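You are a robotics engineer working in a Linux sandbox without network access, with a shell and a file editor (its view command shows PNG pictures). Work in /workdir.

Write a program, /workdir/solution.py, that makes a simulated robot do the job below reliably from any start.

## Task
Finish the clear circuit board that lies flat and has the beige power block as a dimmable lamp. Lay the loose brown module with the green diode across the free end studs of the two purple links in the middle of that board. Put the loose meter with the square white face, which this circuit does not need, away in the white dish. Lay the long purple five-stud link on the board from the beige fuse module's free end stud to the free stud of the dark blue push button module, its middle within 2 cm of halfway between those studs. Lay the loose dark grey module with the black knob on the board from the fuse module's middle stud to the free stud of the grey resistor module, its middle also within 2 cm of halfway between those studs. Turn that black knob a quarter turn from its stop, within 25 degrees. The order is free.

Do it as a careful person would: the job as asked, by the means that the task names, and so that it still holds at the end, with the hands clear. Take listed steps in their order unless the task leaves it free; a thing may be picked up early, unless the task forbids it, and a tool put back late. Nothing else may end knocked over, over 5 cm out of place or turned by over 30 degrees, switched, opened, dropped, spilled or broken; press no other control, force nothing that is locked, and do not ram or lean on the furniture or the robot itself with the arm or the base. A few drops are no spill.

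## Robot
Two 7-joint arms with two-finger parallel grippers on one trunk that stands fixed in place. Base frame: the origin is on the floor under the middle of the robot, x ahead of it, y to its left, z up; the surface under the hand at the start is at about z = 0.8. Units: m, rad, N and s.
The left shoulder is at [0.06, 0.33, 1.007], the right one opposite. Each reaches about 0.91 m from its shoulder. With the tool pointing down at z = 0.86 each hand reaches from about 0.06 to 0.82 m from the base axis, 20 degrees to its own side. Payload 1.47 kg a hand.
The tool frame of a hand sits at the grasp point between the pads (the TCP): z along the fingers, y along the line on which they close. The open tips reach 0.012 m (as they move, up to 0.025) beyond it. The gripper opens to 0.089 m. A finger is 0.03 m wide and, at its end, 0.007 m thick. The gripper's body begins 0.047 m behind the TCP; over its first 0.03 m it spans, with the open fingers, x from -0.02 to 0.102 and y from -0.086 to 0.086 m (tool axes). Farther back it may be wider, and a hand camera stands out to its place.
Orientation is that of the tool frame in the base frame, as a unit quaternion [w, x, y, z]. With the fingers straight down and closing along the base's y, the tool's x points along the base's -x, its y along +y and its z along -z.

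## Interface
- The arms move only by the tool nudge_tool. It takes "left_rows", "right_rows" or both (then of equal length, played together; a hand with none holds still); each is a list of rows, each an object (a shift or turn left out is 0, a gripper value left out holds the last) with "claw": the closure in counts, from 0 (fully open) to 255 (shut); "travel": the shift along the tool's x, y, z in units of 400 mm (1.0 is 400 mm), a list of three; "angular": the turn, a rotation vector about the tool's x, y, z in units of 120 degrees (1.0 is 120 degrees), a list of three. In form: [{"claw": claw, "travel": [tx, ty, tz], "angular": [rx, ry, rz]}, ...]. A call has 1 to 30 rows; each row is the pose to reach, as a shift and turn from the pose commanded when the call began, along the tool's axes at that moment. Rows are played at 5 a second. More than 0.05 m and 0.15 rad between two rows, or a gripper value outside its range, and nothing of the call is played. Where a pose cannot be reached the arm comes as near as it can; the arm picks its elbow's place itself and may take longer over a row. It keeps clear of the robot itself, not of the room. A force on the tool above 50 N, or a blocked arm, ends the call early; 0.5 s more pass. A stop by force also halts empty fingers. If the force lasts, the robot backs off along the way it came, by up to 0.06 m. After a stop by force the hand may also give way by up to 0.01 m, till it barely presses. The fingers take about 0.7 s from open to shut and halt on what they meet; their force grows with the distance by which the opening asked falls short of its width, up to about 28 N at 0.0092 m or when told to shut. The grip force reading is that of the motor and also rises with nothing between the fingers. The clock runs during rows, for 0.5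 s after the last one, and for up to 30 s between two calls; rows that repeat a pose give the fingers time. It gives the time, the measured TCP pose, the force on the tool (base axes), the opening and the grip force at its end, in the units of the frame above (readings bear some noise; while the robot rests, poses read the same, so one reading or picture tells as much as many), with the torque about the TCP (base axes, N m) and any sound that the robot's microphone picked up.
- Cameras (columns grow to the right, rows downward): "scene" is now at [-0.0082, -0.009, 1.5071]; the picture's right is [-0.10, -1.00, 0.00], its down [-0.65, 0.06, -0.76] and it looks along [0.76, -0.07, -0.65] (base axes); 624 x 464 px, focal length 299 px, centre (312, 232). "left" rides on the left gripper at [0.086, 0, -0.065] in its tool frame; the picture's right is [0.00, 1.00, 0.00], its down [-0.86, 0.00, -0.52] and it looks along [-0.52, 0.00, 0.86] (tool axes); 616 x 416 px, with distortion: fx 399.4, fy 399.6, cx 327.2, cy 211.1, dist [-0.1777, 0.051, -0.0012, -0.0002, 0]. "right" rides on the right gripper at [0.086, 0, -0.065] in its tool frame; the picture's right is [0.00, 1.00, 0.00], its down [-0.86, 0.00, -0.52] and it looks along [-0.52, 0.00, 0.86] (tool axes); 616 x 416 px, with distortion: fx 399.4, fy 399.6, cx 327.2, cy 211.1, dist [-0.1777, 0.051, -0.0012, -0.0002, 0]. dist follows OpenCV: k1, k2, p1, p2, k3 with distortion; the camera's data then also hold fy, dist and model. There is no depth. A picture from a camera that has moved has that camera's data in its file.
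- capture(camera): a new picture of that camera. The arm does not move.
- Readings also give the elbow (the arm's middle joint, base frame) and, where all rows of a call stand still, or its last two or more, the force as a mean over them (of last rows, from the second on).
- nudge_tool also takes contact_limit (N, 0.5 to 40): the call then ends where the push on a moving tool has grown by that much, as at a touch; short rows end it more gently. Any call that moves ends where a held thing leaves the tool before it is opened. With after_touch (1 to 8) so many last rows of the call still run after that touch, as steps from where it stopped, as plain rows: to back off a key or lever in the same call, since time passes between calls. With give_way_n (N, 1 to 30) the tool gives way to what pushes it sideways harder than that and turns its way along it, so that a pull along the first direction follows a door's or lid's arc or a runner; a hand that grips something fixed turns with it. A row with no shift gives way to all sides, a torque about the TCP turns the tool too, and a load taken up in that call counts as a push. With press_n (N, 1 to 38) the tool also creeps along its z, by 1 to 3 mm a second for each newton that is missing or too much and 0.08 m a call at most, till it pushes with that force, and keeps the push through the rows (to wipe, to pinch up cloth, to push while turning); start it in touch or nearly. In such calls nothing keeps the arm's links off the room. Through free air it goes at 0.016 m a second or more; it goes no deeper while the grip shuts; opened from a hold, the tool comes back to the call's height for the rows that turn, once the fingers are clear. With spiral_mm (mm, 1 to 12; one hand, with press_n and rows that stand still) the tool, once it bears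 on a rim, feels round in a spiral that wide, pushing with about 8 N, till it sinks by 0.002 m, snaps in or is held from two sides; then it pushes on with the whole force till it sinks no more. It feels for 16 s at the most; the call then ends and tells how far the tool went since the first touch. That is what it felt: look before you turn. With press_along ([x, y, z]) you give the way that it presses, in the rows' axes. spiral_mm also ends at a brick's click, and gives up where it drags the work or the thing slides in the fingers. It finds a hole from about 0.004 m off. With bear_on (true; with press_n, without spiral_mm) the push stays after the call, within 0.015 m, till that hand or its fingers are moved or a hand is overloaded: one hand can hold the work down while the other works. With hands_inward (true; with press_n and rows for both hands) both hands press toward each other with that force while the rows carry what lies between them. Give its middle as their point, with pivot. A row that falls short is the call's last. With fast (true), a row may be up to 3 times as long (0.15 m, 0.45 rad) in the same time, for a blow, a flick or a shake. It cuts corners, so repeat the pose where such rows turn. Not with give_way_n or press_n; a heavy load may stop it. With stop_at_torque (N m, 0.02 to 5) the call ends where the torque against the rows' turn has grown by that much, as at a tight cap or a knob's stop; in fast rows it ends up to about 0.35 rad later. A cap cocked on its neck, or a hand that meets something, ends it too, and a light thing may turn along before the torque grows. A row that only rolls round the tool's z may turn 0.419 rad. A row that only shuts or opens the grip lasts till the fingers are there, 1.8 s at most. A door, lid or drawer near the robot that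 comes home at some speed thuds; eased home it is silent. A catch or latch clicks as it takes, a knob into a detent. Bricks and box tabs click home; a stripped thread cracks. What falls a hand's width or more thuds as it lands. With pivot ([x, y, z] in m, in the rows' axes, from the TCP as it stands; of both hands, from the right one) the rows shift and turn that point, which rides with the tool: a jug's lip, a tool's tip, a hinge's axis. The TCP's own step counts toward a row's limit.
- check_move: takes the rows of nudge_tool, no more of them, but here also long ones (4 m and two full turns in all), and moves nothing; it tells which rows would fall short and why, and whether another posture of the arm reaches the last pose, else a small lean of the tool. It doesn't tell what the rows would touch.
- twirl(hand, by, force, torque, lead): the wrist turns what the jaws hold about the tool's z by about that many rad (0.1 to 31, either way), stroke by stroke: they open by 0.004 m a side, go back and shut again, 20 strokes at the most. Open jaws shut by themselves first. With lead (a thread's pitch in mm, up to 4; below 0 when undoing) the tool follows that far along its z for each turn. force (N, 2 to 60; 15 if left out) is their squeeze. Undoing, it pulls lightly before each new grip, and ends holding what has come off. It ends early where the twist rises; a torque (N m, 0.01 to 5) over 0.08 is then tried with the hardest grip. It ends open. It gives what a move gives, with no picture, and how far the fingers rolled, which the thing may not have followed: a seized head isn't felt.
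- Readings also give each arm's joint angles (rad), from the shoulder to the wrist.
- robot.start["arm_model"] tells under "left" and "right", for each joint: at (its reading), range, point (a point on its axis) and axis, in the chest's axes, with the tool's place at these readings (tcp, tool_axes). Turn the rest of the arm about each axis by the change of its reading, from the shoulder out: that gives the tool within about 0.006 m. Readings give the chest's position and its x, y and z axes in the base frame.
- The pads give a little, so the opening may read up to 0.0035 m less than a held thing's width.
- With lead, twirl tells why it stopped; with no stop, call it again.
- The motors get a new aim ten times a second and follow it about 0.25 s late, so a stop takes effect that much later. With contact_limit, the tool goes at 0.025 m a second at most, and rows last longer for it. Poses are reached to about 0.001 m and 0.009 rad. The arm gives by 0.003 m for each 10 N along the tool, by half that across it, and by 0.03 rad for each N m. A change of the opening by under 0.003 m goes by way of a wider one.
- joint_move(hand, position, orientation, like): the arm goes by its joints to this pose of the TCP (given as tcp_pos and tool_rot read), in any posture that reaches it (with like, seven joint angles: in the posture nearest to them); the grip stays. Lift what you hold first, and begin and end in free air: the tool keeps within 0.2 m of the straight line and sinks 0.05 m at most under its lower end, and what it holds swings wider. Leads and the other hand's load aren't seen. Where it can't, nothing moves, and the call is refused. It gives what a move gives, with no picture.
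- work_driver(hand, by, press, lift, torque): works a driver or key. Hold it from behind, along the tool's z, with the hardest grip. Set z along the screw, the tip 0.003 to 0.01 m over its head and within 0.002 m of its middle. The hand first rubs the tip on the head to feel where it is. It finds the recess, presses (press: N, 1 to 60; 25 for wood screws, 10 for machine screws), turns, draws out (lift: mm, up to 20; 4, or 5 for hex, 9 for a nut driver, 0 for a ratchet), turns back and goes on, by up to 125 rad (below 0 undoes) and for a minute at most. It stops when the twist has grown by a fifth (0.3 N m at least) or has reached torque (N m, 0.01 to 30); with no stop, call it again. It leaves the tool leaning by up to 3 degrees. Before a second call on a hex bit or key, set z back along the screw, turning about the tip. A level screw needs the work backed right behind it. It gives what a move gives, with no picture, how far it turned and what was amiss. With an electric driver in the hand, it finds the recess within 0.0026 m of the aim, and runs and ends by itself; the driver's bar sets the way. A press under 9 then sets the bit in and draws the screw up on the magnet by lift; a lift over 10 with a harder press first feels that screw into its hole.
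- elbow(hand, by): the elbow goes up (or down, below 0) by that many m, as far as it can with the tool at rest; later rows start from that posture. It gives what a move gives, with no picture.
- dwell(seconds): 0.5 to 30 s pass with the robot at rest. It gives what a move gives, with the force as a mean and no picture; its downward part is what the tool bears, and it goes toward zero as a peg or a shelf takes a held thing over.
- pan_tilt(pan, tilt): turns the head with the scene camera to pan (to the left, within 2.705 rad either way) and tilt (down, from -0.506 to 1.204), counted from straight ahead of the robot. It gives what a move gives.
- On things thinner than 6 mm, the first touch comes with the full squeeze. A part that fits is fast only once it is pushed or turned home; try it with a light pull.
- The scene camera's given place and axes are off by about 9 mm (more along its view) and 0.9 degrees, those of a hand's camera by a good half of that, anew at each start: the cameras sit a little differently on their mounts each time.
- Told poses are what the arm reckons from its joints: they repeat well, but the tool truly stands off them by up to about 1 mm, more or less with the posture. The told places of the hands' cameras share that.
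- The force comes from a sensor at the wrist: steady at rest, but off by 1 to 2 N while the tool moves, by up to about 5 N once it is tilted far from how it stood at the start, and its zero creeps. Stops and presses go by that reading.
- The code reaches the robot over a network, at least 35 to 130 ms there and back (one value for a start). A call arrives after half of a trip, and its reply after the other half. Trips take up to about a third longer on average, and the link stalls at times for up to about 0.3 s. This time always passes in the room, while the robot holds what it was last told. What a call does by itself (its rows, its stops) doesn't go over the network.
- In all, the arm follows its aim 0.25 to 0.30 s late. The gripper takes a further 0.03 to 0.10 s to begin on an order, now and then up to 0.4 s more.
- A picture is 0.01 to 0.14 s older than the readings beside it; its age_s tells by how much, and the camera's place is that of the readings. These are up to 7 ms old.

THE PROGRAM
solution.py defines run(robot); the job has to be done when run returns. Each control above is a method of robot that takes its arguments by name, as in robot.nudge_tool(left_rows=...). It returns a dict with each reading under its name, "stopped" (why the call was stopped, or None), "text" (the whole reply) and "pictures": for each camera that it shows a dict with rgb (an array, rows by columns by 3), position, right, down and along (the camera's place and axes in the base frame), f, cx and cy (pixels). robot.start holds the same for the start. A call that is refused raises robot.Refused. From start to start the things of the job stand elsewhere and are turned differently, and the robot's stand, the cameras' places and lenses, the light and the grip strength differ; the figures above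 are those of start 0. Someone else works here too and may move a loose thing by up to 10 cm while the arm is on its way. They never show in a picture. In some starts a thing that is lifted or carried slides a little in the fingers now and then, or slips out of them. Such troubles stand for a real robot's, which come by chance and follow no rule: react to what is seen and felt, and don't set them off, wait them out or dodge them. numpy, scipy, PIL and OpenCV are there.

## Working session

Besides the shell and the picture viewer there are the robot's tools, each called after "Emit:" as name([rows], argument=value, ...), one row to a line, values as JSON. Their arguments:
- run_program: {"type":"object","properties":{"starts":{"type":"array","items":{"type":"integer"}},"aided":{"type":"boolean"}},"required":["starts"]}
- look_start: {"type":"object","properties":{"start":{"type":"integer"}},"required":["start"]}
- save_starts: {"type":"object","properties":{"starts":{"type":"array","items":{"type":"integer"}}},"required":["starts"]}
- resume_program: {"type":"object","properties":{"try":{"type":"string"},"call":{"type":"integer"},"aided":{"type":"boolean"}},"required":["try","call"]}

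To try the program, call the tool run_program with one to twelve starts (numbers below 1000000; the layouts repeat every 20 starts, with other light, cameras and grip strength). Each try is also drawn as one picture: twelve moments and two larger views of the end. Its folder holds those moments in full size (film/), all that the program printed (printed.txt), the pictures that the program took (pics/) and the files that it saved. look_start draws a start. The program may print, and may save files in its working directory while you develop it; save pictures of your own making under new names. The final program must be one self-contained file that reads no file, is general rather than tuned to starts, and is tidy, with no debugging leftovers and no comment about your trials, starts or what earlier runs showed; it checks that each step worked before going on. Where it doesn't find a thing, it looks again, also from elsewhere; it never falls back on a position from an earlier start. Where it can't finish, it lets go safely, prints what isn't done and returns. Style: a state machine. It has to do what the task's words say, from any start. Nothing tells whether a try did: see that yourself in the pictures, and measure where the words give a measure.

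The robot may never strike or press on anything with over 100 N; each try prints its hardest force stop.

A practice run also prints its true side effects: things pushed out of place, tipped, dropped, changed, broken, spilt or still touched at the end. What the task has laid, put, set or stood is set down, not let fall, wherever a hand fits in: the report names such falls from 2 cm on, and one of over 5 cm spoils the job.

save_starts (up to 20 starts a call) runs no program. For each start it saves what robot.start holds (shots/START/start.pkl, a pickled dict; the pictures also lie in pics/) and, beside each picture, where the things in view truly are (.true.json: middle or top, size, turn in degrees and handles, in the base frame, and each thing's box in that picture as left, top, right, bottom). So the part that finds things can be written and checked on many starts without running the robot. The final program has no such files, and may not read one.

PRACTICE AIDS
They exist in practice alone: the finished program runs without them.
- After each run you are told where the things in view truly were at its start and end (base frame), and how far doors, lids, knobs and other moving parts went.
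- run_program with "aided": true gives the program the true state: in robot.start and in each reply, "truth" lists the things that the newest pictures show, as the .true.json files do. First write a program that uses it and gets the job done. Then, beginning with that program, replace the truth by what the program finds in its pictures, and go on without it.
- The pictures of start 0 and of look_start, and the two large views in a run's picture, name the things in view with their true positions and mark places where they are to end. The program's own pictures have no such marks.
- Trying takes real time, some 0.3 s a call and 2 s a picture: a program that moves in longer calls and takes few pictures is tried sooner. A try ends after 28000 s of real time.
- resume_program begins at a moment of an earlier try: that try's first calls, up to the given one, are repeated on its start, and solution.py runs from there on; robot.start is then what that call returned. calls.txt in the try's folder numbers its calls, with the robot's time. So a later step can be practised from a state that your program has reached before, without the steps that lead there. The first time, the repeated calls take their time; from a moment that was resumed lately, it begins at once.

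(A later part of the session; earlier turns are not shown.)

View /tmp/m.png

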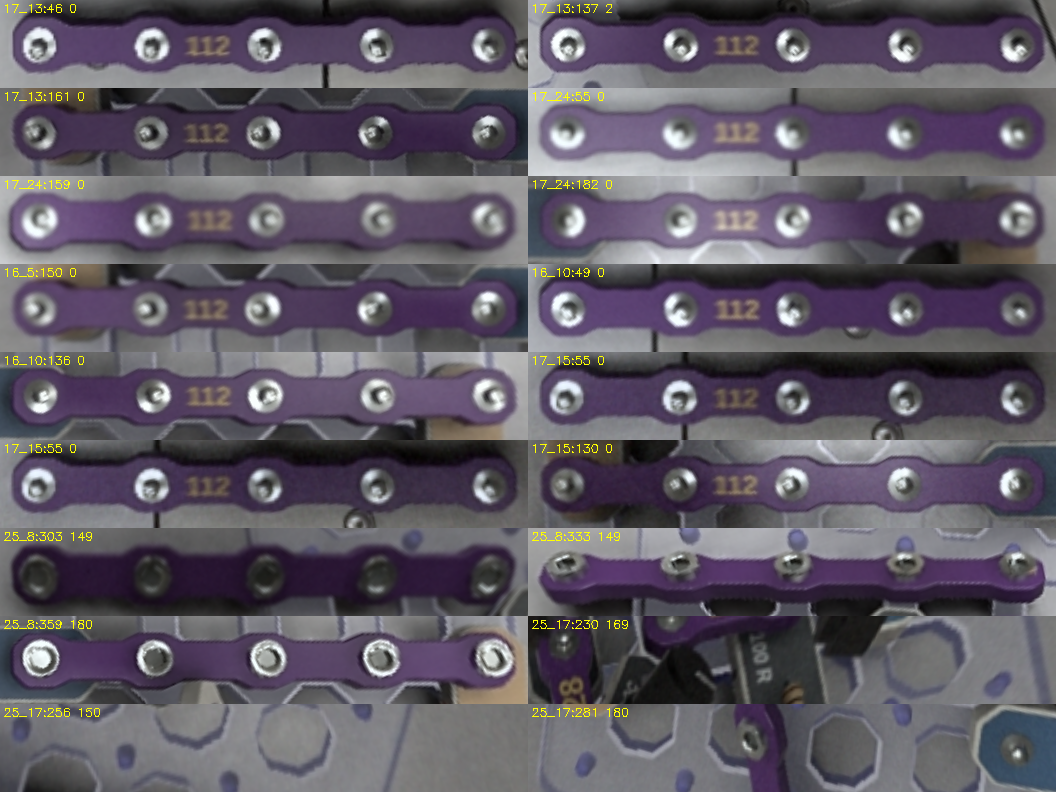

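```bash
cd /workdir && wc -l src/*.py && cat src/1_geometry.py src/2_models.py
```

```text
  106 src/1_geometry.py
  213 src/2_models.py
  262 src/3_vision.py
  108 src/4_arm.py
  107 src/5_bench.py
  186 src/6_hand.py
  115 src/7_plan.py
  344 src/8_job.py
 1441 total
"""Finish the snap-circuit lamp: lay the diode, link and knob module, set the knob, stow the meter.

The file has five layers: outline models of the things, vision that fits those models to
pictures, an arm model with a planner, a thin driver for the hands, and the state machine.
Poses are 4 x 4 matrices; lengths are in metres, angles in radians.
"""
import itertools
from collections import Counter, deque
from contextlib import suppress
from dataclasses import dataclass
from enum import Enum, auto

import cv2
import numpy as np
from scipy.optimize import least_squares
from scipy.spatial.transform import Rotation

TABLE_Z = 0.8
REACH = 0.92       # from the robot's axis; what lies farther off is no part of the job
HANDS = ("left", "right")
DEG = np.pi / 180
UP = np.array([0.0, 0.0, 1.0])
FINGERS_DOWN = np.diag([1.0, -1.0, -1.0, 1.0])
inv = np.linalg.inv
norm = np.linalg.norm


# ---------------------------------------------------------------- geometry

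def frame(x=0.0, y=0.0, z=0.0, yaw=0.0, pitch=0.0, roll=0.0):
    cy, cp, cr = np.cos([yaw, pitch, roll])
    sy, sp, sr = np.sin([yaw, pitch, roll])
    return np.array([[cy * cp, cy * sp * sr - sy * cr, cy * sp * cr + sy * sr, x],
                     [sy * cp, sy * sp * sr + cy * cr, sy * sp * cr - cy * sr, y],
                     [-sp, cp * sr, cp * cr, z],
                     [0.0, 0.0, 0.0, 1.0]])


def pose_from(position, axes):
    pose = frame(*position)
    pose[:3, :3] = Rotation.from_matrix(np.transpose(axes)).as_matrix()
    return pose


def unit(vectors):
    return vectors / (norm(vectors, axis=-1, keepdims=True) + 1e-12)


def apply(pose, points):
    """Points (n, 3) carried by one pose or by a stack of poses."""
    return points @ np.swapaxes(pose[..., :3, :3], -1, -2) + pose[..., None, :3, 3]


def wrap(angle, period=2 * np.pi):
    return (angle + period / 2) % period - period / 2


def yaw_of(pose):
    return np.arctan2(pose[1, 0], pose[0, 0])


def tilt_of(pose):
    return np.arccos(np.clip(pose[2, 2], -1, 1))


def on_table(pose):
    return frame(pose[0, 3], pose[1, 3], TABLE_Z, yaw_of(pose))


def raised(pose, height):
    return frame(z=height) @ pose


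def apart(a, b):
    """Distance and angle between two poses."""
    return norm(a[:3, 3] - b[:3, 3]), Rotation.from_matrix(a[:3, :3].T @ b[:3, :3]).magnitude()


def alike(a, b, distance, angle, period=np.pi):
    """Whether two poses are that near to each other, seen from above."""
    return norm(a[:2, 3] - b[:2, 3]) < distance and abs(wrap(yaw_of(a) - yaw_of(b), period)) < angle


def facing(pose, other):
    """The pose, or the same turned end for end, whichever points like the other."""
    return pose if pose[:3, 0] @ other[:3, 0] > 0 else pose @ frame(yaw=np.pi)


def between(a, b, steps):
    """Poses on the straight way from a to b, without a."""
    share = np.arange(1, steps + 1)[:, None] / steps
    turn = Rotation.from_matrix(a[:3, :3].T @ b[:3, :3]).as_rotvec()
    poses = np.tile(np.eye(4), (steps, 1, 1))
    poses[:, :3, :3] = a[:3, :3] @ Rotation.from_rotvec(share * turn).as_matrix()
    poses[:, :3, 3] = a[:3, 3] + share * (b[:3, 3] - a[:3, 3])
    return poses


def lattice(*ranges):
    return np.array(list(itertools.product(*ranges)), float)


def at_height(outline, z):
    return np.c_[outline, np.full(len(outline), z)]


# ---------------------------------------------------------------- what the things look like

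GRID = 0.028      # stud spacing of the kit
PLATE = 0.007     # thickness of a module or link
BOARD = 0.004     # thickness of the clear board
STUD = 0.0027     # width of a stud
KNOB = 0.014      # and of the knob
PERCH = 0.002     # a part that is laid on studs, not pressed home, rests this high above them

GREY, RIM, METAL, INK = (135, 135, 135), (175, 172, 165), (170, 170, 170), (185, 182, 182)
PURPLE, BROWN, GREEN, BEIGE = (92, 50, 115), (130, 78, 52), (55, 130, 55), (200, 162, 120)
SLATE, BLACK, WHITE = (66, 70, 72), (32, 32, 32), (185, 186, 176)
LIGHT_BLUE, DARK_BLUE, CLEAR = (105, 135, 160), (58, 88, 115), (128, 127, 142)
FINGER_HALF_WIDTH = 0.015
FULL_OPENING = 0.089


@dataclass
class Patch:
    """A level face. Its edge is used for fitting if it has a cue: the colour step into it."""
    outline: np.ndarray
    z: float
    colour: tuple
    cue: np.ndarray = None
    wall: float = 0.0     # depth of side walls of the same colour

    def placed(self, pose):
        outline = apply(pose, at_height(self.outline, 0))[:, :2]
        return Patch(outline, self.z + pose[2, 3], self.colour, self.cue, self.wall)


def step_cue(inner, outer):
    step = np.subtract(inner, outer, dtype=float)
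    return step / norm(step)


def hue_cue(colour):
    return 2 * step_cue(colour, [np.mean(colour)] * 3)


def octagon(half_x, half_y, cut=1e-4, x=0.0, y=0.0):
    half = [(half_x, half_y - cut), (half_x - cut, half_y),
            (cut - half_x, half_y), (-half_x, half_y - cut)]
    return np.r_[half, np.negative(half)] + (x, y)


def rounded(half_x, half_y, radius, x=0.0):
    angles = (np.arange(20) + 0.5) * np.pi / 10
    rays = np.c_[np.cos(angles), np.sin(angles)]
    return np.sign(rays) * (half_x - radius, half_y - radius) + 1.012 * radius * rays + (x, 0)


def disc(radius, x=0.0):
    return rounded(radius, radius, radius, x)


def stud_patches(colour, places):
    cue = -hue_cue(colour) if np.ptp(colour) > 30 else step_cue(METAL, BLACK)
    return [Patch(disc(0.0041, GRID * k), PLATE + 0.0003, METAL, cue) for k in places]


def module_patches(colour, studs=(-1, 1)):
    cue = hue_cue(colour) if np.mean(colour) > 120 else step_cue(colour, RIM)
    return [Patch(octagon(0.0385, 0.0105, 0.006), PLATE, RIM),
            Patch(octagon(0.0373, 0.0093, 0.0053), PLATE, colour, cue),
            *stud_patches(colour, studs)]


def link_patches(studs):
    places = np.arange(studs) - (studs - 1) / 2
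    side = [(GRID * k + dx, y) for k in places[::-1]
            for dx, y in ((0.0075, 0.005), (0.003, 0.007), (-0.003, 0.007), (-0.0075, 0.005))]
    end = GRID * places[-1] + 0.007
    side[0], side[-1] = (end, 0.003), (-end, 0.003)
    return [Patch(np.r_[side, np.negative(side)], PLATE, PURPLE, hue_cue(PURPLE), 0.003),
            *stud_patches(PURPLE, places)]


def spanning(peg_a, peg_b, level):
    """Pose on the board of a part that joins two pegs (row, column), on the given storey."""
    a, b = (GRID * (np.array(peg) - (4.5, 0)) for peg in (peg_a, peg_b))
    return frame(*(a + b) / 2, BOARD + PLATE * level, np.arctan2(b[1] - a[1], b[0] - a[0]))


def block(half_x, half_y, top, x=0.0, y=0.0):
    """An upright box: the pose of its top face and its half sizes."""
    return frame(x, y, top), np.array([half_x, half_y])


class Model:
    """A thing's faces (for vision) and boxes (for clearance), about the middle of its foot."""

    def __init__(self, patches, blocks, plane=PLATE, symmetric=True, spacing=0.0015):
        self.patches, self.blocks, self.plane = patches, blocks, plane
        self.period = np.pi if symmetric else 2 * np.pi
        self.half = np.abs(np.vstack([p.outline for p in patches])).max(axis=0)
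        self.underside = lattice(np.linspace(-1, 1, 9) * self.half[0],
                                 np.array([-1, 1]) * blocks[0][1][1], [0])
        self.corners = np.vstack([at_height(p.outline, z) for p in patches for z in (0, p.z)])
        samples = [sample for k, patch in enumerate(patches) if patch.cue is not None
                   for sample in self._edge_samples(patch, patches[k + 1:], spacing)]
        self.points, self.outward, self.cues, self.walls = map(np.array, zip(*samples))

    @staticmethod
    def _edge_samples(patch, later, spacing):
        ring = np.r_[patch.outline, patch.outline[:1]]
        sides = np.diff(ring, axis=0)
        lengths = norm(sides, axis=1)
        ends = np.cumsum(lengths)
        covers = [np.float32(p.outline * 1000) for p in later if p.z > patch.z + 0.002]
        count = 2 * int(ends[-1] / spacing / 2)
        for run_length in (np.arange(count) + 0.5) * ends[-1] / count:
            k = np.searchsorted(ends, run_length)
            along = sides[k] / lengths[k]
            point = ring[k + 1] - along * (ends[k] - run_length)
            if all(cv2.pointPolygonTest(c, tuple(point * 1000), True) < -1.5 for c in covers):
                yield (*point, patch.z), (along[1], -along[0], 0), patch.cue, patch.wall


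FITTED = [(spanning((0, -2), (0, 0), 0), module_patches(BEIGE, (-1, 0, 1))),    # fuse
          (spanning((2, -1), (4, -1), 0), module_patches(SLATE)),               # resistors
          (spanning((4, 1), (6, 1), 0), module_patches(SLATE)),
          (spanning((4, -2), (6, -2), 0), module_patches(DARK_BLUE)),           # push button
          (spanning((2, 1), (3, 1), 0), link_patches(2)),
          (spanning((0, 0), (0, 2), 1), module_patches(LIGHT_BLUE)),            # slide switch
          (spanning((2, 0), (2, 2), 1), link_patches(3)),
          (spanning((3, 1), (4, 1), 1), link_patches(2)),
          (spanning((4, -1), (4, 0), 1), link_patches(2)),
          (spanning((6, -2), (6, -1), 1), link_patches(2)),
          (spanning((6, -1), (6, 1), 2), module_patches(WHITE)[:1])]            # white diode


def board_model():
    patches = [Patch(rounded(0.14, 0.098, 0.006), BOARD, CLEAR),
               Patch(octagon(0.0385, 0.0235, 0.005, -0.098, 0.07), BOARD + PLATE, BEIGE)]
    blocks = [block(0.14, 0.098, 0.0072),
              block(0.0385, 0.0235, 0.014, -0.098, 0.07),     # power block
              block(0.028, 0.013, 0.030, -0.088, 0.081),
              block(0.008, 0.018, 0.072, -0.091, 0.093),      # its plug and lead
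              block(0.03, 0.006, 0.06, -0.065, 0.106),
              block(0.1, 0.004, 0.004, 0.06, 0.105),
              block(0.005, 0.008, 0.029, -0.126, 0.028),      # slide switch
              block(0.006, 0.006, 0.021, 0.014, -0.056),      # push button
              block(0.004, 0.004, 0.034, 0.042, 0.0),         # white diode
              block(0.007, 0.007, 0.022, 0.042, 0.056)]       # spare spacers
    for pose, faces in FITTED:
        half = faces[0].outline.max(axis=0)
        patches += [face.placed(pose) for face in faces]
        blocks += [(raised(pose, PLATE), half),
                   (raised(pose, PLATE + 0.004), np.array([half[0] - half[1], 0]) + 0.0025)]
    patches.append(Patch(octagon(0.027, 0.012, x=-0.088, y=0.081), 0.030, BEIGE, wall=0.019))
    return Model(patches, blocks, plane=0.014, symmetric=False, spacing=0.002)


KNOB_TOP = 0.0293
LIGHTER = step_cue(WHITE, BLACK)
MODELS = {
    "board": board_model(),
    "dish": Model([Patch(rounded(0.055, 0.0375, 0.009), 0.014, (150, 150, 145), 2 * LIGHTER),
                   Patch(rounded(0.053, 0.0355, 0.007), 0.014, (122, 122, 117), -2 * LIGHTER),
                   Patch(rounded(0.049, 0.0315, 0.006), 0.014, (135, 135, 130))],
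                  [block(0.055, 0.0375, 0.003)]
                  + [block(0.055, 0.002, 0.014, y=y) for y in (-0.0355, 0.0355)]
                  + [block(0.002, 0.0375, 0.014, x=x) for x in (-0.053, 0.053)],
                  plane=0.014, spacing=0.003),
    "dimmer": Model(module_patches(SLATE) + [Patch(disc(0.007), KNOB_TOP, BLACK, wall=0.022)],
                    [block(0.0385, 0.0105, PLATE), block(0.031, 0.003, 0.0105),
                     block(0.008, 0.008, KNOB_TOP)]),
    "diode": Model(module_patches(BROWN)
                   + [Patch(octagon(0.004, 0.001, x=-0.0175), PLATE, INK),
                      Patch(octagon(0.001, 0.004, x=-0.0175), PLATE, INK),
                      Patch(octagon(0.009, 0.0018, x=0.0133), PLATE, (165, 145, 135)),
                      Patch(disc(0.0034), PLATE + 0.002, GREEN, hue_cue(np.subtract(GREEN, BROWN)))],
                   [block(0.0385, 0.0105, PLATE), block(0.031, 0.003, 0.0115)], symmetric=False),
    "link": Model(link_patches(5), [block(0.063, 0.007, PLATE), block(0.059, 0.003, 0.0105)]),
    "meter": Model(module_patches((45, 45, 45))
                   + [Patch(octagon(0.0183, 0.0144), 0.0185, BLACK, wall=0.0115),
                      Patch(octagon(0.0171, 0.0132), 0.017, WHITE, LIGHTER)],
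                   [block(0.0385, 0.0105, PLATE), block(0.03, 0.002, 0.0105),
                    block(0.0183, 0.0144, 0.019)], plane=0.013),
}

# Where the parts belong on the board. The diode's plus end (its -x) faces the power block's plus.
SEATS = {"dimmer": raised(spanning((0, -1), (2, -1), 1), PERCH),
         "diode": raised(spanning((2, 0), (4, 0), 2), PERCH),
         "link": raised(spanning((0, -2), (4, -2), 1), PERCH)}


def tip_reach(opening):
    """How far the fingertips stand beyond the TCP; they swing forward as they shut."""
    return np.sqrt(0.055 ** 2 - (0.0355 - (FULL_OPENING - opening) / 2) ** 2) - 0.030


def finger_boxes(opening, samples=2):
    """Points on the slim end and on the thicker root of both fingers."""
    tip, across = tip_reach(opening), FINGER_HALF_WIDTH * np.linspace(-1, 1, samples)
    return [lattice(across, side * (opening / 2 + np.array([0, thickness])), tip - np.array(span))
            for side in (-1, 1) for thickness, span in ((0.007, (0, 0.016)), (0.0135, (0.016, 0.05)))]


def hand_outline(opening):
    """Points on the fingers, their knuckles and the underside of the gripper and its camera."""
    return np.vstack([*finger_boxes(opening, 7),
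                      lattice((-0.018, 0, 0.018), np.linspace(-1, 1, 7) * (opening / 2 + 0.03), [-0.025]),
                      lattice((-0.03, 0, 0.03), np.linspace(-0.086, 0.086, 9), [-0.047]),
                      lattice((0.06, 0.08, 0.102), (-0.025, 0, 0.025), [-0.047])])


def lowest(tool, opening):
    """The height of the lowest corner of the fingers."""
    return apply(tool, np.vstack(finger_boxes(opening)))[:, 2].min()
```

```bash
cd /workdir && cat src/3_vision.py src/4_arm.py
```

```text
# ---------------------------------------------------------------- vision

def colour_features(rgb):
    """Log brightness and two hue ratios."""
    r, g, b = np.moveaxis(np.log(rgb + 25.0), -1, 0)
    return np.float32([(r + g + b) / 3, 2.5 * (r - g), 2.5 * (b - g)])


def line_features(rgb):
    """Strength and direction of lines, for things that have much the table's colour."""
    dy, dx = np.gradient(colour_features(rgb)[0])
    tensor = np.array([cv2.GaussianBlur(product, (0, 0), 1.2)
                       for product in (dx * dx + dy * dy, dx * dx - dy * dy, 2 * dx * dy)])
    return tensor / (tensor[0] + 0.015 ** 2)


def features_for(model, rgb):
    return line_features(rgb) if model is MODELS["dish"] else colour_features(rgb)


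def camera_pose(shot):
    return pose_from(shot["position"], [shot["right"], shot["down"], shot["along"]])


class Picture:
    """A white-balanced picture with its camera's pose and a mask of what is not hidden."""

    def __init__(self, shot, correction=np.eye(4)):
        rgb = np.float32(shot["rgb"])
        lit = rgb[(rgb.min(axis=2) > 50) & (rgb.max(axis=2) < 245)]
        self.rgb = rgb / np.median(lit / lit[:, 1:2], axis=0) if len(lit) else rgb
        self.focal = np.array([shot["f"], shot.get("fy", shot["f"])])
        self.centre = np.array([shot["cx"], shot["cy"]])
        self.distortion = shot.get("dist", np.zeros(5))
        self.camera = camera_pose(shot) @ correction
        self.clear = np.zeros(rgb.shape[:2], np.float32)
        self.clear[3:-3, 3:-3] = 1

    def project(self, points, correction=np.eye(4)):
        camera = self.camera @ correction
        x, y, depth = np.moveaxis((points - camera[:3, 3]) @ camera[:3, :3], -1, 0)
        x, y = (np.clip(v / np.maximum(depth, 1e-3), -2, 2) for v in (x, y))
        k1, k2, p1, p2, k3 = self.distortion
        r2 = x * x + y * y
        gain = 1 + r2 * (k1 + r2 * (k2 + r2 * k3))
        return self.centre + self.focal * np.stack(
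            [x * gain + 2 * p1 * x * y + p2 * (r2 + 2 * x * x),
             y * gain + 2 * p2 * x * y + p1 * (r2 + 2 * y * y)], axis=-1)

    def hide(self, points):
        hull = cv2.convexHull(np.int32(self.project(points)))
        cv2.fillConvexPoly(self.clear, hull, 0)
        cv2.polylines(self.clear, [hull], True, 0, 3)

    def sample(self, pixels):
        """Colours at a 2-D array of pixels, and which of them are in plain view."""
        pixels = np.float32(pixels)
        return (cv2.remap(self.rgb, pixels, None, cv2.INTER_LINEAR, borderMode=cv2.BORDER_REPLICATE),
                cv2.remap(self.clear, pixels, None, cv2.INTER_NEAREST) > 0)

    def pixels_per_metre(self, point):
        return self.focal[0] / norm(point - self.camera[:3, 3])


def draw_template(model, yaw, slant, cell):
    """The model as a top view shows it, when seen with that slant (shift per height)."""
    fine = 3
    extent = np.abs(frame(yaw=yaw)[:2, :2]) @ model.half + 0.014
    size = 2 * np.int32(extent / cell) + 1
    canvas = np.full((*size[::-1] * fine, 3), (118, 118, 118), np.uint8)
    cover = np.zeros(canvas.shape[:2], np.uint8)
    for patch in model.patches:
        outline = patch.placed(frame(yaw=yaw)).outline
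        for z in np.linspace(patch.z - patch.wall, patch.z, 1 + int(patch.wall / 0.003)):
            spots = (outline + (z - model.plane) * slant) * fine / cell + (size * fine - 1) / 2
            ring = [np.int32(np.round(spots * 8))]
            cv2.fillPoly(canvas, ring, patch.colour, shift=3)
            cv2.fillPoly(cover, ring, 1, shift=3)
            cv2.polylines(cover, ring, True, 1, int(0.01 * fine / cell), shift=3)
    canvas, weight = (cv2.resize(np.float32(image), tuple(map(int, size)), interpolation=cv2.INTER_AREA)
                      for image in (canvas, cover))
    return features_for(model, cv2.GaussianBlur(canvas, (0, 0), 0.7)), weight / weight.sum()


def correlate(view, seen, template, weight):
    """Normalised correlation of a template with a view, over the part of it that is in sight."""
    share = np.maximum(cv2.filter2D(seen, -1, weight), 1e-3)

    def mean(image, kernel=1):
        return cv2.filter2D(image * seen, -1, kernel * weight) / share

    view_level, template_level = mean(view[0]), mean(1, template[0])
    match = sum(map(mean, view, template)) - view_level * template_level
    view_spread = np.maximum(mean((view ** 2).sum(axis=0)) - view_level ** 2, 0) + 0.07 ** 2
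    template_spread = np.maximum(mean(1, (template ** 2).sum(axis=0)) - template_level ** 2, 1e-3)
    return match / np.sqrt(view_spread * template_spread) * share ** 0.25 * (share > 0.3)


def search(picture, model, middle, radius):
    """The best matches (score, pose) of a model lying level within a square about a point."""
    cell = max(0.0015, radius / 180, model.half[0] / 45)
    plane = TABLE_Z + model.plane
    cells = int((radius + model.half[0]) / cell)
    fine = (np.arange(4 * cells) - 0.5) * cell / 2 - cells * cell
    xs, ys = np.meshgrid(middle[0] + fine, middle[1] + fine)
    rgb, seen = picture.sample(picture.project(np.stack([xs, ys, np.full_like(xs, plane)], -1)))
    view = features_for(model, cv2.resize(rgb, None, fx=0.5, fy=0.5, interpolation=cv2.INTER_AREA))
    seen = cv2.erode(np.float32(seen[::2, ::2]), None)
    eye = picture.camera[:3, 3]
    slant = np.clip((middle[:2] - eye[:2]) / (eye[2] - plane), -1, 1)
    step = (5 if model.half[0] > 0.05 else 10) * DEG
    best, best_yaw = np.zeros_like(seen), np.zeros_like(seen)
    for yaw in np.arange(0, model.period - 1e-6, step):
        score = correlate(view, seen, *draw_template(model, yaw, slant, cell))
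        best_yaw[score > best] = yaw
        best = np.maximum(best, score)
    within = np.zeros(best.shape, np.uint8)
    border = int(model.half[0] / cell)
    within[border:-border, border:-border] = 1
    best *= np.hypot(xs, ys)[::2, ::2] < REACH
    matches = []
    for _ in range(4 + int(radius / 0.08)):
        _, score, _, (column, row) = cv2.minMaxLoc(best, within)
        x, y = middle[:2] + (np.array([column, row]) - cells) * cell
        matches.append((score, frame(x, y, TABLE_Z, best_yaw[row, column])))
        cv2.circle(best, (column, row), int(0.015 / cell), 0, -1)
    return [match for match in matches if match[0] > 0.35]


def find_edges(picture, model, pose, reach):
    """For each visible edge point of the model, the matching colour step within reach of it.

    Gives the model points, the pixels found, the edge normals there and the steps' strength.
    """
    eye = apply(inv(pose), picture.camera[None, :3, 3])
    points = model.points.copy()
    points[:, 2] -= model.walls * (((eye - points) * model.outward).sum(axis=1) > 0)
    pixels = picture.project(apply(pose, points))
    ahead = points + 1e-4 * np.cross((0, 0, 1), model.outward)
    along = unit(picture.project(apply(pose, ahead)) - pixels)
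    normals = np.c_[-along[:, 1], along[:, 0]]
    span = max(2.0, reach * picture.pixels_per_metre(pose[:3, 3]))
    offsets = np.arange(-int(2 * span) - 2, int(2 * span) + 3) / 2
    line = pixels[:, None] + offsets[:, None] * normals[:, None]
    rgb, seen = picture.sample(line)
    rgb = (rgb + sum(picture.sample(line + side * along[:, None])[0] for side in (-1, 1))) / 3
    profile = np.einsum("nkc,nc->nk", rgb, model.cues)
    steps = (profile[:, :-4] - profile[:, 4:]) / (rgb.mean(axis=(1, 2))[:, None] + 15) * seen[:, 2:-2]
    before, here, after = steps[:, :-2], steps[:, 1:-1], steps[:, 2:]
    offsets = offsets[3:-3]
    merit = np.sqrt(np.maximum(here, 0)) * (here >= before) * (here >= after)
    pick = np.arange(len(points)), np.argmax(merit * (1 - 0.5 * (offsets / span) ** 2), axis=1)
    bend = np.minimum(before[pick] - 2 * here[pick] + after[pick], -1e-6)
    shift = offsets[pick[1]] + np.clip((before[pick] - after[pick]) / bend / 4, -0.25, 0.25)
    strength = np.clip((merit[pick] ** 2 - 0.06) / 0.12, 0, 1)
    visible = seen[:, seen.shape[1] // 2]
    return [v[visible] for v in (points, pixels + shift[:, None] * normals, normals, strength)]


@dataclass
class Sighting:
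    pose: np.ndarray
    support: float        # share of the visible edges that were found where the pose puts them
    visible: float        # share of the edges in view


# How far a fit may stray from its guess: x, y, z, yaw, pitch, roll in the thing's own axes.
LYING = (0.01, 0.01, 0, 0.2, 0, 0)
LEVEL = (0.01, 0.01, 0.01, 0.2, 0.02, 0.02)
ANYHOW = (0.01, 0.01, 0.01, 0.2, 0.2, 0.1)
HELD = (0.002, 0.001, 0.001, 0.02, 0.02, 0.02)
MOUNT_PLAY = (0.005, 0.005, 0.005, 0.01, 0.01, 0.01)


def fit(picture, model, guess, slack, reach=0.004):
    """Pull a model's edges onto those in the picture, looking less far for them each round."""
    free = np.diag(slack)[np.nonzero(slack)]
    state, identity = np.zeros(len(free)), np.eye(len(free))

    def misses(values):
        pixels = picture.project(apply(guess @ frame(*values @ free), points))
        return ((pixels - found) * normals).sum(axis=1)

    for span in np.geomspace(reach, 0.0006, 8):
        points, found, normals, strength = find_edges(picture, model, guess @ frame(*state @ free), span)
        if len(points) < 10:
            return Sighting(guess, 0.0, 0.0)
        tolerance = max(0.7, 0.5 * span * picture.pixels_per_metre(guess[:3, 3]))
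        for _ in range(3):
            miss = misses(state)
            slopes = np.array([misses(state + 1e-3 * axis) - miss for axis in identity]) / 1e-3
            weighted = slopes * strength / (1 + (miss / tolerance) ** 2) ** 2 / (2 * tolerance) ** 2
            state = state - np.linalg.solve(weighted @ slopes.T + identity, weighted @ miss + state)
    support = np.mean(strength * (np.abs(misses(state)) < 1.7 * tolerance))
    return Sighting(guess @ frame(*state @ free), support, len(points) / len(model.points))


def solve_mount(pictures, poses):
    """The board's pose and the correction of a hand camera's mount that explain all its views."""
    points = MODELS["board"].points[::8]
    shown = [picture.project(apply(pose, points)) for picture, pose in zip(pictures, poses)]
    seen = [picture.sample(pixels[None])[1][0] for picture, pixels in zip(pictures, shown)]

    def unpack(values):
        return on_table(poses[0]) @ frame(*values[:2], yaw=values[2]), frame(*values[3:])

    def misses(values):
        board, correction = unpack(values)
        return np.concatenate(
            [(picture.project(apply(board, points), correction) - pixels)[used].ravel() / 3
             for picture, pixels, used in zip(pictures, shown, seen)] + [values[3:] / MOUNT_PLAY])

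    return unpack(least_squares(misses, np.zeros(9), x_scale=0.01).x)


def slid_along_view(picture, pose, height):
    """The pose that shows at the same spot of the picture, but lies that much higher."""
    ray = picture.camera[:3, 3] - raised(pose, PLATE)[:3, 3]
    return frame(*ray * height / ray[2]) @ pose


def best_fit(picture, model, guesses, slack):
    sightings = [fit(picture, model, guess, slack) for guess in guesses]
    return max(sightings, key=lambda sighting: sighting.support * sighting.visible ** 0.25)


def brightness(picture, pose, points):
    """Log brightness at a 2-D array of points given in a thing's own axes."""
    return colour_features(picture.sample(picture.project(apply(pose, points)))[0])[0]


def plus_end_first(picture, pose):
    """The diode's pose, turned if need be so that its plus sign and its label are where they belong."""
    ink = np.r_[lattice(np.linspace(0.006, 0.012, 5), (-0.0015, 0, 0.0015), [PLATE]),
                lattice((-0.018, -0.0175, -0.017), (-0.0032, 0.0032), [PLATE])]
    return max((pose, pose @ frame(yaw=np.pi)), key=lambda way: brightness(picture, way, ink[None]).sum())


def knob_angle(picture, pose):
    """How far the knob's pointer stands clockwise from the module's axis; None if it isn't seen.

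    The pointer is the bright bar from the middle to the rim of an even, dark disc.
    """
    cell = 0.0002
    xs, ys = np.meshgrid(*[np.arange(-65, 66) * cell] * 2)
    view = brightness(picture, pose, np.stack([xs, ys, np.full_like(xs, KNOB_TOP)], -1))
    x, y = xs[38:-38, 38:-38], ys[38:-38, 38:-38]
    within = (np.abs(xs) < 0.004) & (np.abs(ys) < 0.0075)
    readings = []
    for angle in np.arange(0, 360, 3) * DEG:
        ahead, aside = x * np.cos(angle) - y * np.sin(angle), x * np.sin(angle) + y * np.cos(angle)
        distance, top = np.hypot(np.minimum(ahead - 0.001, 0), aside), np.hypot(x, y) < 0.0052
        levels, spreads = [], []
        for weight in (top * np.clip(2 - distance / 0.0003, 0, 1), top * np.clip(distance / 0.0003 - 3.5, 0, 1)):
            mean, square = (cv2.filter2D(image, -1, weight / weight.sum()) for image in (view, view ** 2))
            levels.append(mean)
            spreads.append(np.sqrt(np.maximum(square - mean ** 2, 0)))
        readings.append(((levels[0] - levels[1] - spreads[0] - 2 * spreads[1])[within].max(), angle))
    contrast, angle = max(readings)
    return wrap(angle - 70 * DEG, np.pi) + 70 * DEG if contrast > 0.03 else None


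# ---------------------------------------------------------------- the arms

SWIVELS = DEG * np.array([15, 25, 40, 55, 70, 85])   # how far the elbow may lean inward
LANE = 0.33            # the room to the sides isn't surveyed, so the arms keep within this if they can
LANE_START = 0.15
NECK_RADIUS = 0.11


class Arm:
    """Kinematics of one arm, its bulk as a chain of balls, and the choice of its posture."""

    def __init__(self, start, hand):
        model = start["arm_model"][hand]
        chest = pose_from(start["chest position"], start["chest axes"])
        self.side = 1 if hand == "left" else -1
        self.reference = np.array(model["at"])
        self.points = apply(chest, np.array(model["point"]))
        self.axes = unit(np.array(model["axis"])) @ chest[:3, :3].T
        self.tool = chest @ pose_from(model["tcp"], model["tool_axes"])
        self.shoulder = self.points[1]
        self.refused = deque(maxlen=6)      # postures that the robot would not go to
        self.low, self.high = np.transpose(model["range"]) + [[0.1], [-0.1]]
        self.high[1], self.low[3], self.low[5] = -0.15, 0.6, 0.35    # no straight shoulder, elbow or wrist

    def forward(self, angles):
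        """Tool poses, joint points and joint axes for rows of joint angles."""
        link = np.tile(np.eye(4), (len(angles), 1, 1))
        step = link.copy()
        points, axes = [], []
        for point, axis, change in zip(self.points, self.axes, (angles - self.reference).T):
            points.append(link[:, :3, :3] @ point + link[:, :3, 3])
            axes.append(link[:, :3, :3] @ axis)
            step[:, :3, :3] = Rotation.from_rotvec(np.outer(change, axis)).as_matrix()
            step[:, :3, 3] = point - step[:, :3, :3] @ point
            link = link @ step
        return link @ self.tool, np.stack(points, axis=1), np.stack(axes, axis=1)

    def balls(self, angles):
        """Centres and radii of balls that cover the arm and the hand."""
        tools, points, axes = self.forward(angles)
        shoulder, upper, elbow, wrist, flange = (points[:, k] for k in (1, 2, 3, 5, 6))
        bulge, forearm, knuckle = -axes[:, 3], -self.side * axes[:, 4], -axes[:, 5]
        chain = [(0.4 * shoulder + 0.6 * upper, 0.055), (elbow, 0.055), (elbow + 0.085 * bulge, 0.055),
                 ((elbow + wrist) / 2 - 0.125 * forearm + 0.07 * bulge, 0.055),
                 (wrist - 0.24 * forearm + 0.03 * bulge, 0.055), (wrist - 0.18 * forearm, 0.05),
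                 (wrist - 0.12 * forearm, 0.05), (wrist - 0.06 * forearm - 0.025 * knuckle, 0.045),
                 (wrist - 0.03 * knuckle, 0.045), (wrist + 0.04 * knuckle, 0.045),
                 ((wrist + flange) / 2 - 0.045 * tools[:, :3, 2] + 0.04 * knuckle, 0.045)]
        hand = np.array([(0, 0, -0.25, 0.045), (0, 0, -0.18, 0.045), (0, 0, -0.11, 0.05),
                         (0.086, 0, -0.075, 0.025), (0, -0.05, -0.06, 0.03), (0, 0.05, -0.06, 0.03)])
        centres, radii = zip(*chain)
        return (np.concatenate([np.stack(centres, axis=1), apply(tools, hand[:, :3])], axis=1),
                np.r_[radii, hand[:, 3]])

    def solve(self, goals, swivels, seed):
        """Joint angles for each goal and swivel of the elbow, and whether they reach the goal."""
        inward = self.side * unit(np.cross(goals[:, :3, 3] - self.shoulder, UP))
        lean = np.outer(np.cos(swivels), UP) + np.sin(swivels)[:, None] * inward
        angles = np.tile(np.array(seed, float), (len(goals), 1))
        busy = np.arange(len(goals))
        for _ in range(25):
            tools, points, axes = self.forward(angles[busy])
            turn = Rotation.from_matrix(goals[busy, :3, :3] @ tools[:, :3, :3].swapaxes(1, 2))
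            miss = np.c_[goals[busy, :3, 3] - tools[:, :3, 3], 0.3 * turn.as_rotvec(),
                         -0.3 * (axes[:, 3] * lean[busy]).sum(axis=1)]
            swing = np.cross(axes, axes[:, 3:4]) @ lean[busy, :, None] * (np.arange(7) < 3)[:, None]
            slopes = np.concatenate(
                [np.cross(axes, tools[:, None, :3, 3] - points), 0.3 * axes, 0.3 * swing], axis=2)
            step = np.linalg.solve(slopes @ slopes.swapaxes(1, 2) + 1e-4 * np.eye(7),
                                   slopes @ miss[..., None])[..., 0]
            angles[busy] += step / np.maximum(1, np.abs(step).max(axis=1, keepdims=True) / 0.4)
            busy = busy[norm(miss, axis=1) > 3e-4]
            if not len(busy):
                break
        angles[:, 6] = wrap(angles[:, 6])
        return angles, ~np.isin(np.arange(len(goals)), busy)

    def strain(self, angles, others):
        """How much postures stick out of the lane or strain the elbow; infinite where not allowed."""
        centres, radii = self.balls(angles)
        room = [(norm(centres[:, :, None] - others[0], axis=-1) - others[1]).min(axis=2) - 0.025,
                norm(centres[..., :2], axis=-1) - NECK_RADIUS, centres[..., 2] - TABLE_Z - 0.01]
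        allowed = ((np.min(room, axis=0) > radii).all(axis=1)
                   & ((angles > self.low) & (angles < self.high)).all(axis=1))
        for posture in self.refused:
            allowed &= norm(angles - posture, axis=1) > 0.2
        excess = np.minimum(self.side * centres[..., 1] - LANE, centres[..., 0] - LANE_START) + radii
        cramp = np.maximum(angles[:, 3] - 2.6, 0) / 0.1 + (np.maximum(0.95 - angles[:, 3], 0) / 0.25) ** 3
        return np.where(allowed, norm(np.maximum(excess, 0), axis=1) / 0.05 + cramp, np.inf)

    def postures(self, goals, others, previous=None):
        """The best joint angles for each goal and their cost; near the previous ones, if given."""
        angles = np.zeros((len(goals), len(SWIVELS), 7))
        costs = np.full(angles.shape[:2], np.inf)
        near = norm(goals[:, :3, 3] - 0.25 * goals[:, :3, 2] - self.shoulder, axis=1) < 0.725
        if near.any():
            swivels = np.tile(SWIVELS, near.sum())
            seed = (-1.4, -0.7, 1.7, 1.9, 0.5, 1.1, 0) if previous is None else previous
            found, reached = self.solve(np.repeat(goals[near], len(SWIVELS), axis=0), swivels, seed)
            cost = np.where(reached, self.strain(found, others), np.inf) + 0.1 * swivels
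            if previous is not None:
                jump = np.abs(found - previous)
                cost += np.where(jump.max(axis=1) < 2, 0.2 * (jump[:, :6] ** 2).sum(axis=1), np.inf)
            angles[near], costs[near] = found.reshape(-1, len(SWIVELS), 7), cost.reshape(near.sum(), -1)
        best = np.arange(len(goals)), costs.argmin(axis=1)
        return angles[best], costs[best]
```

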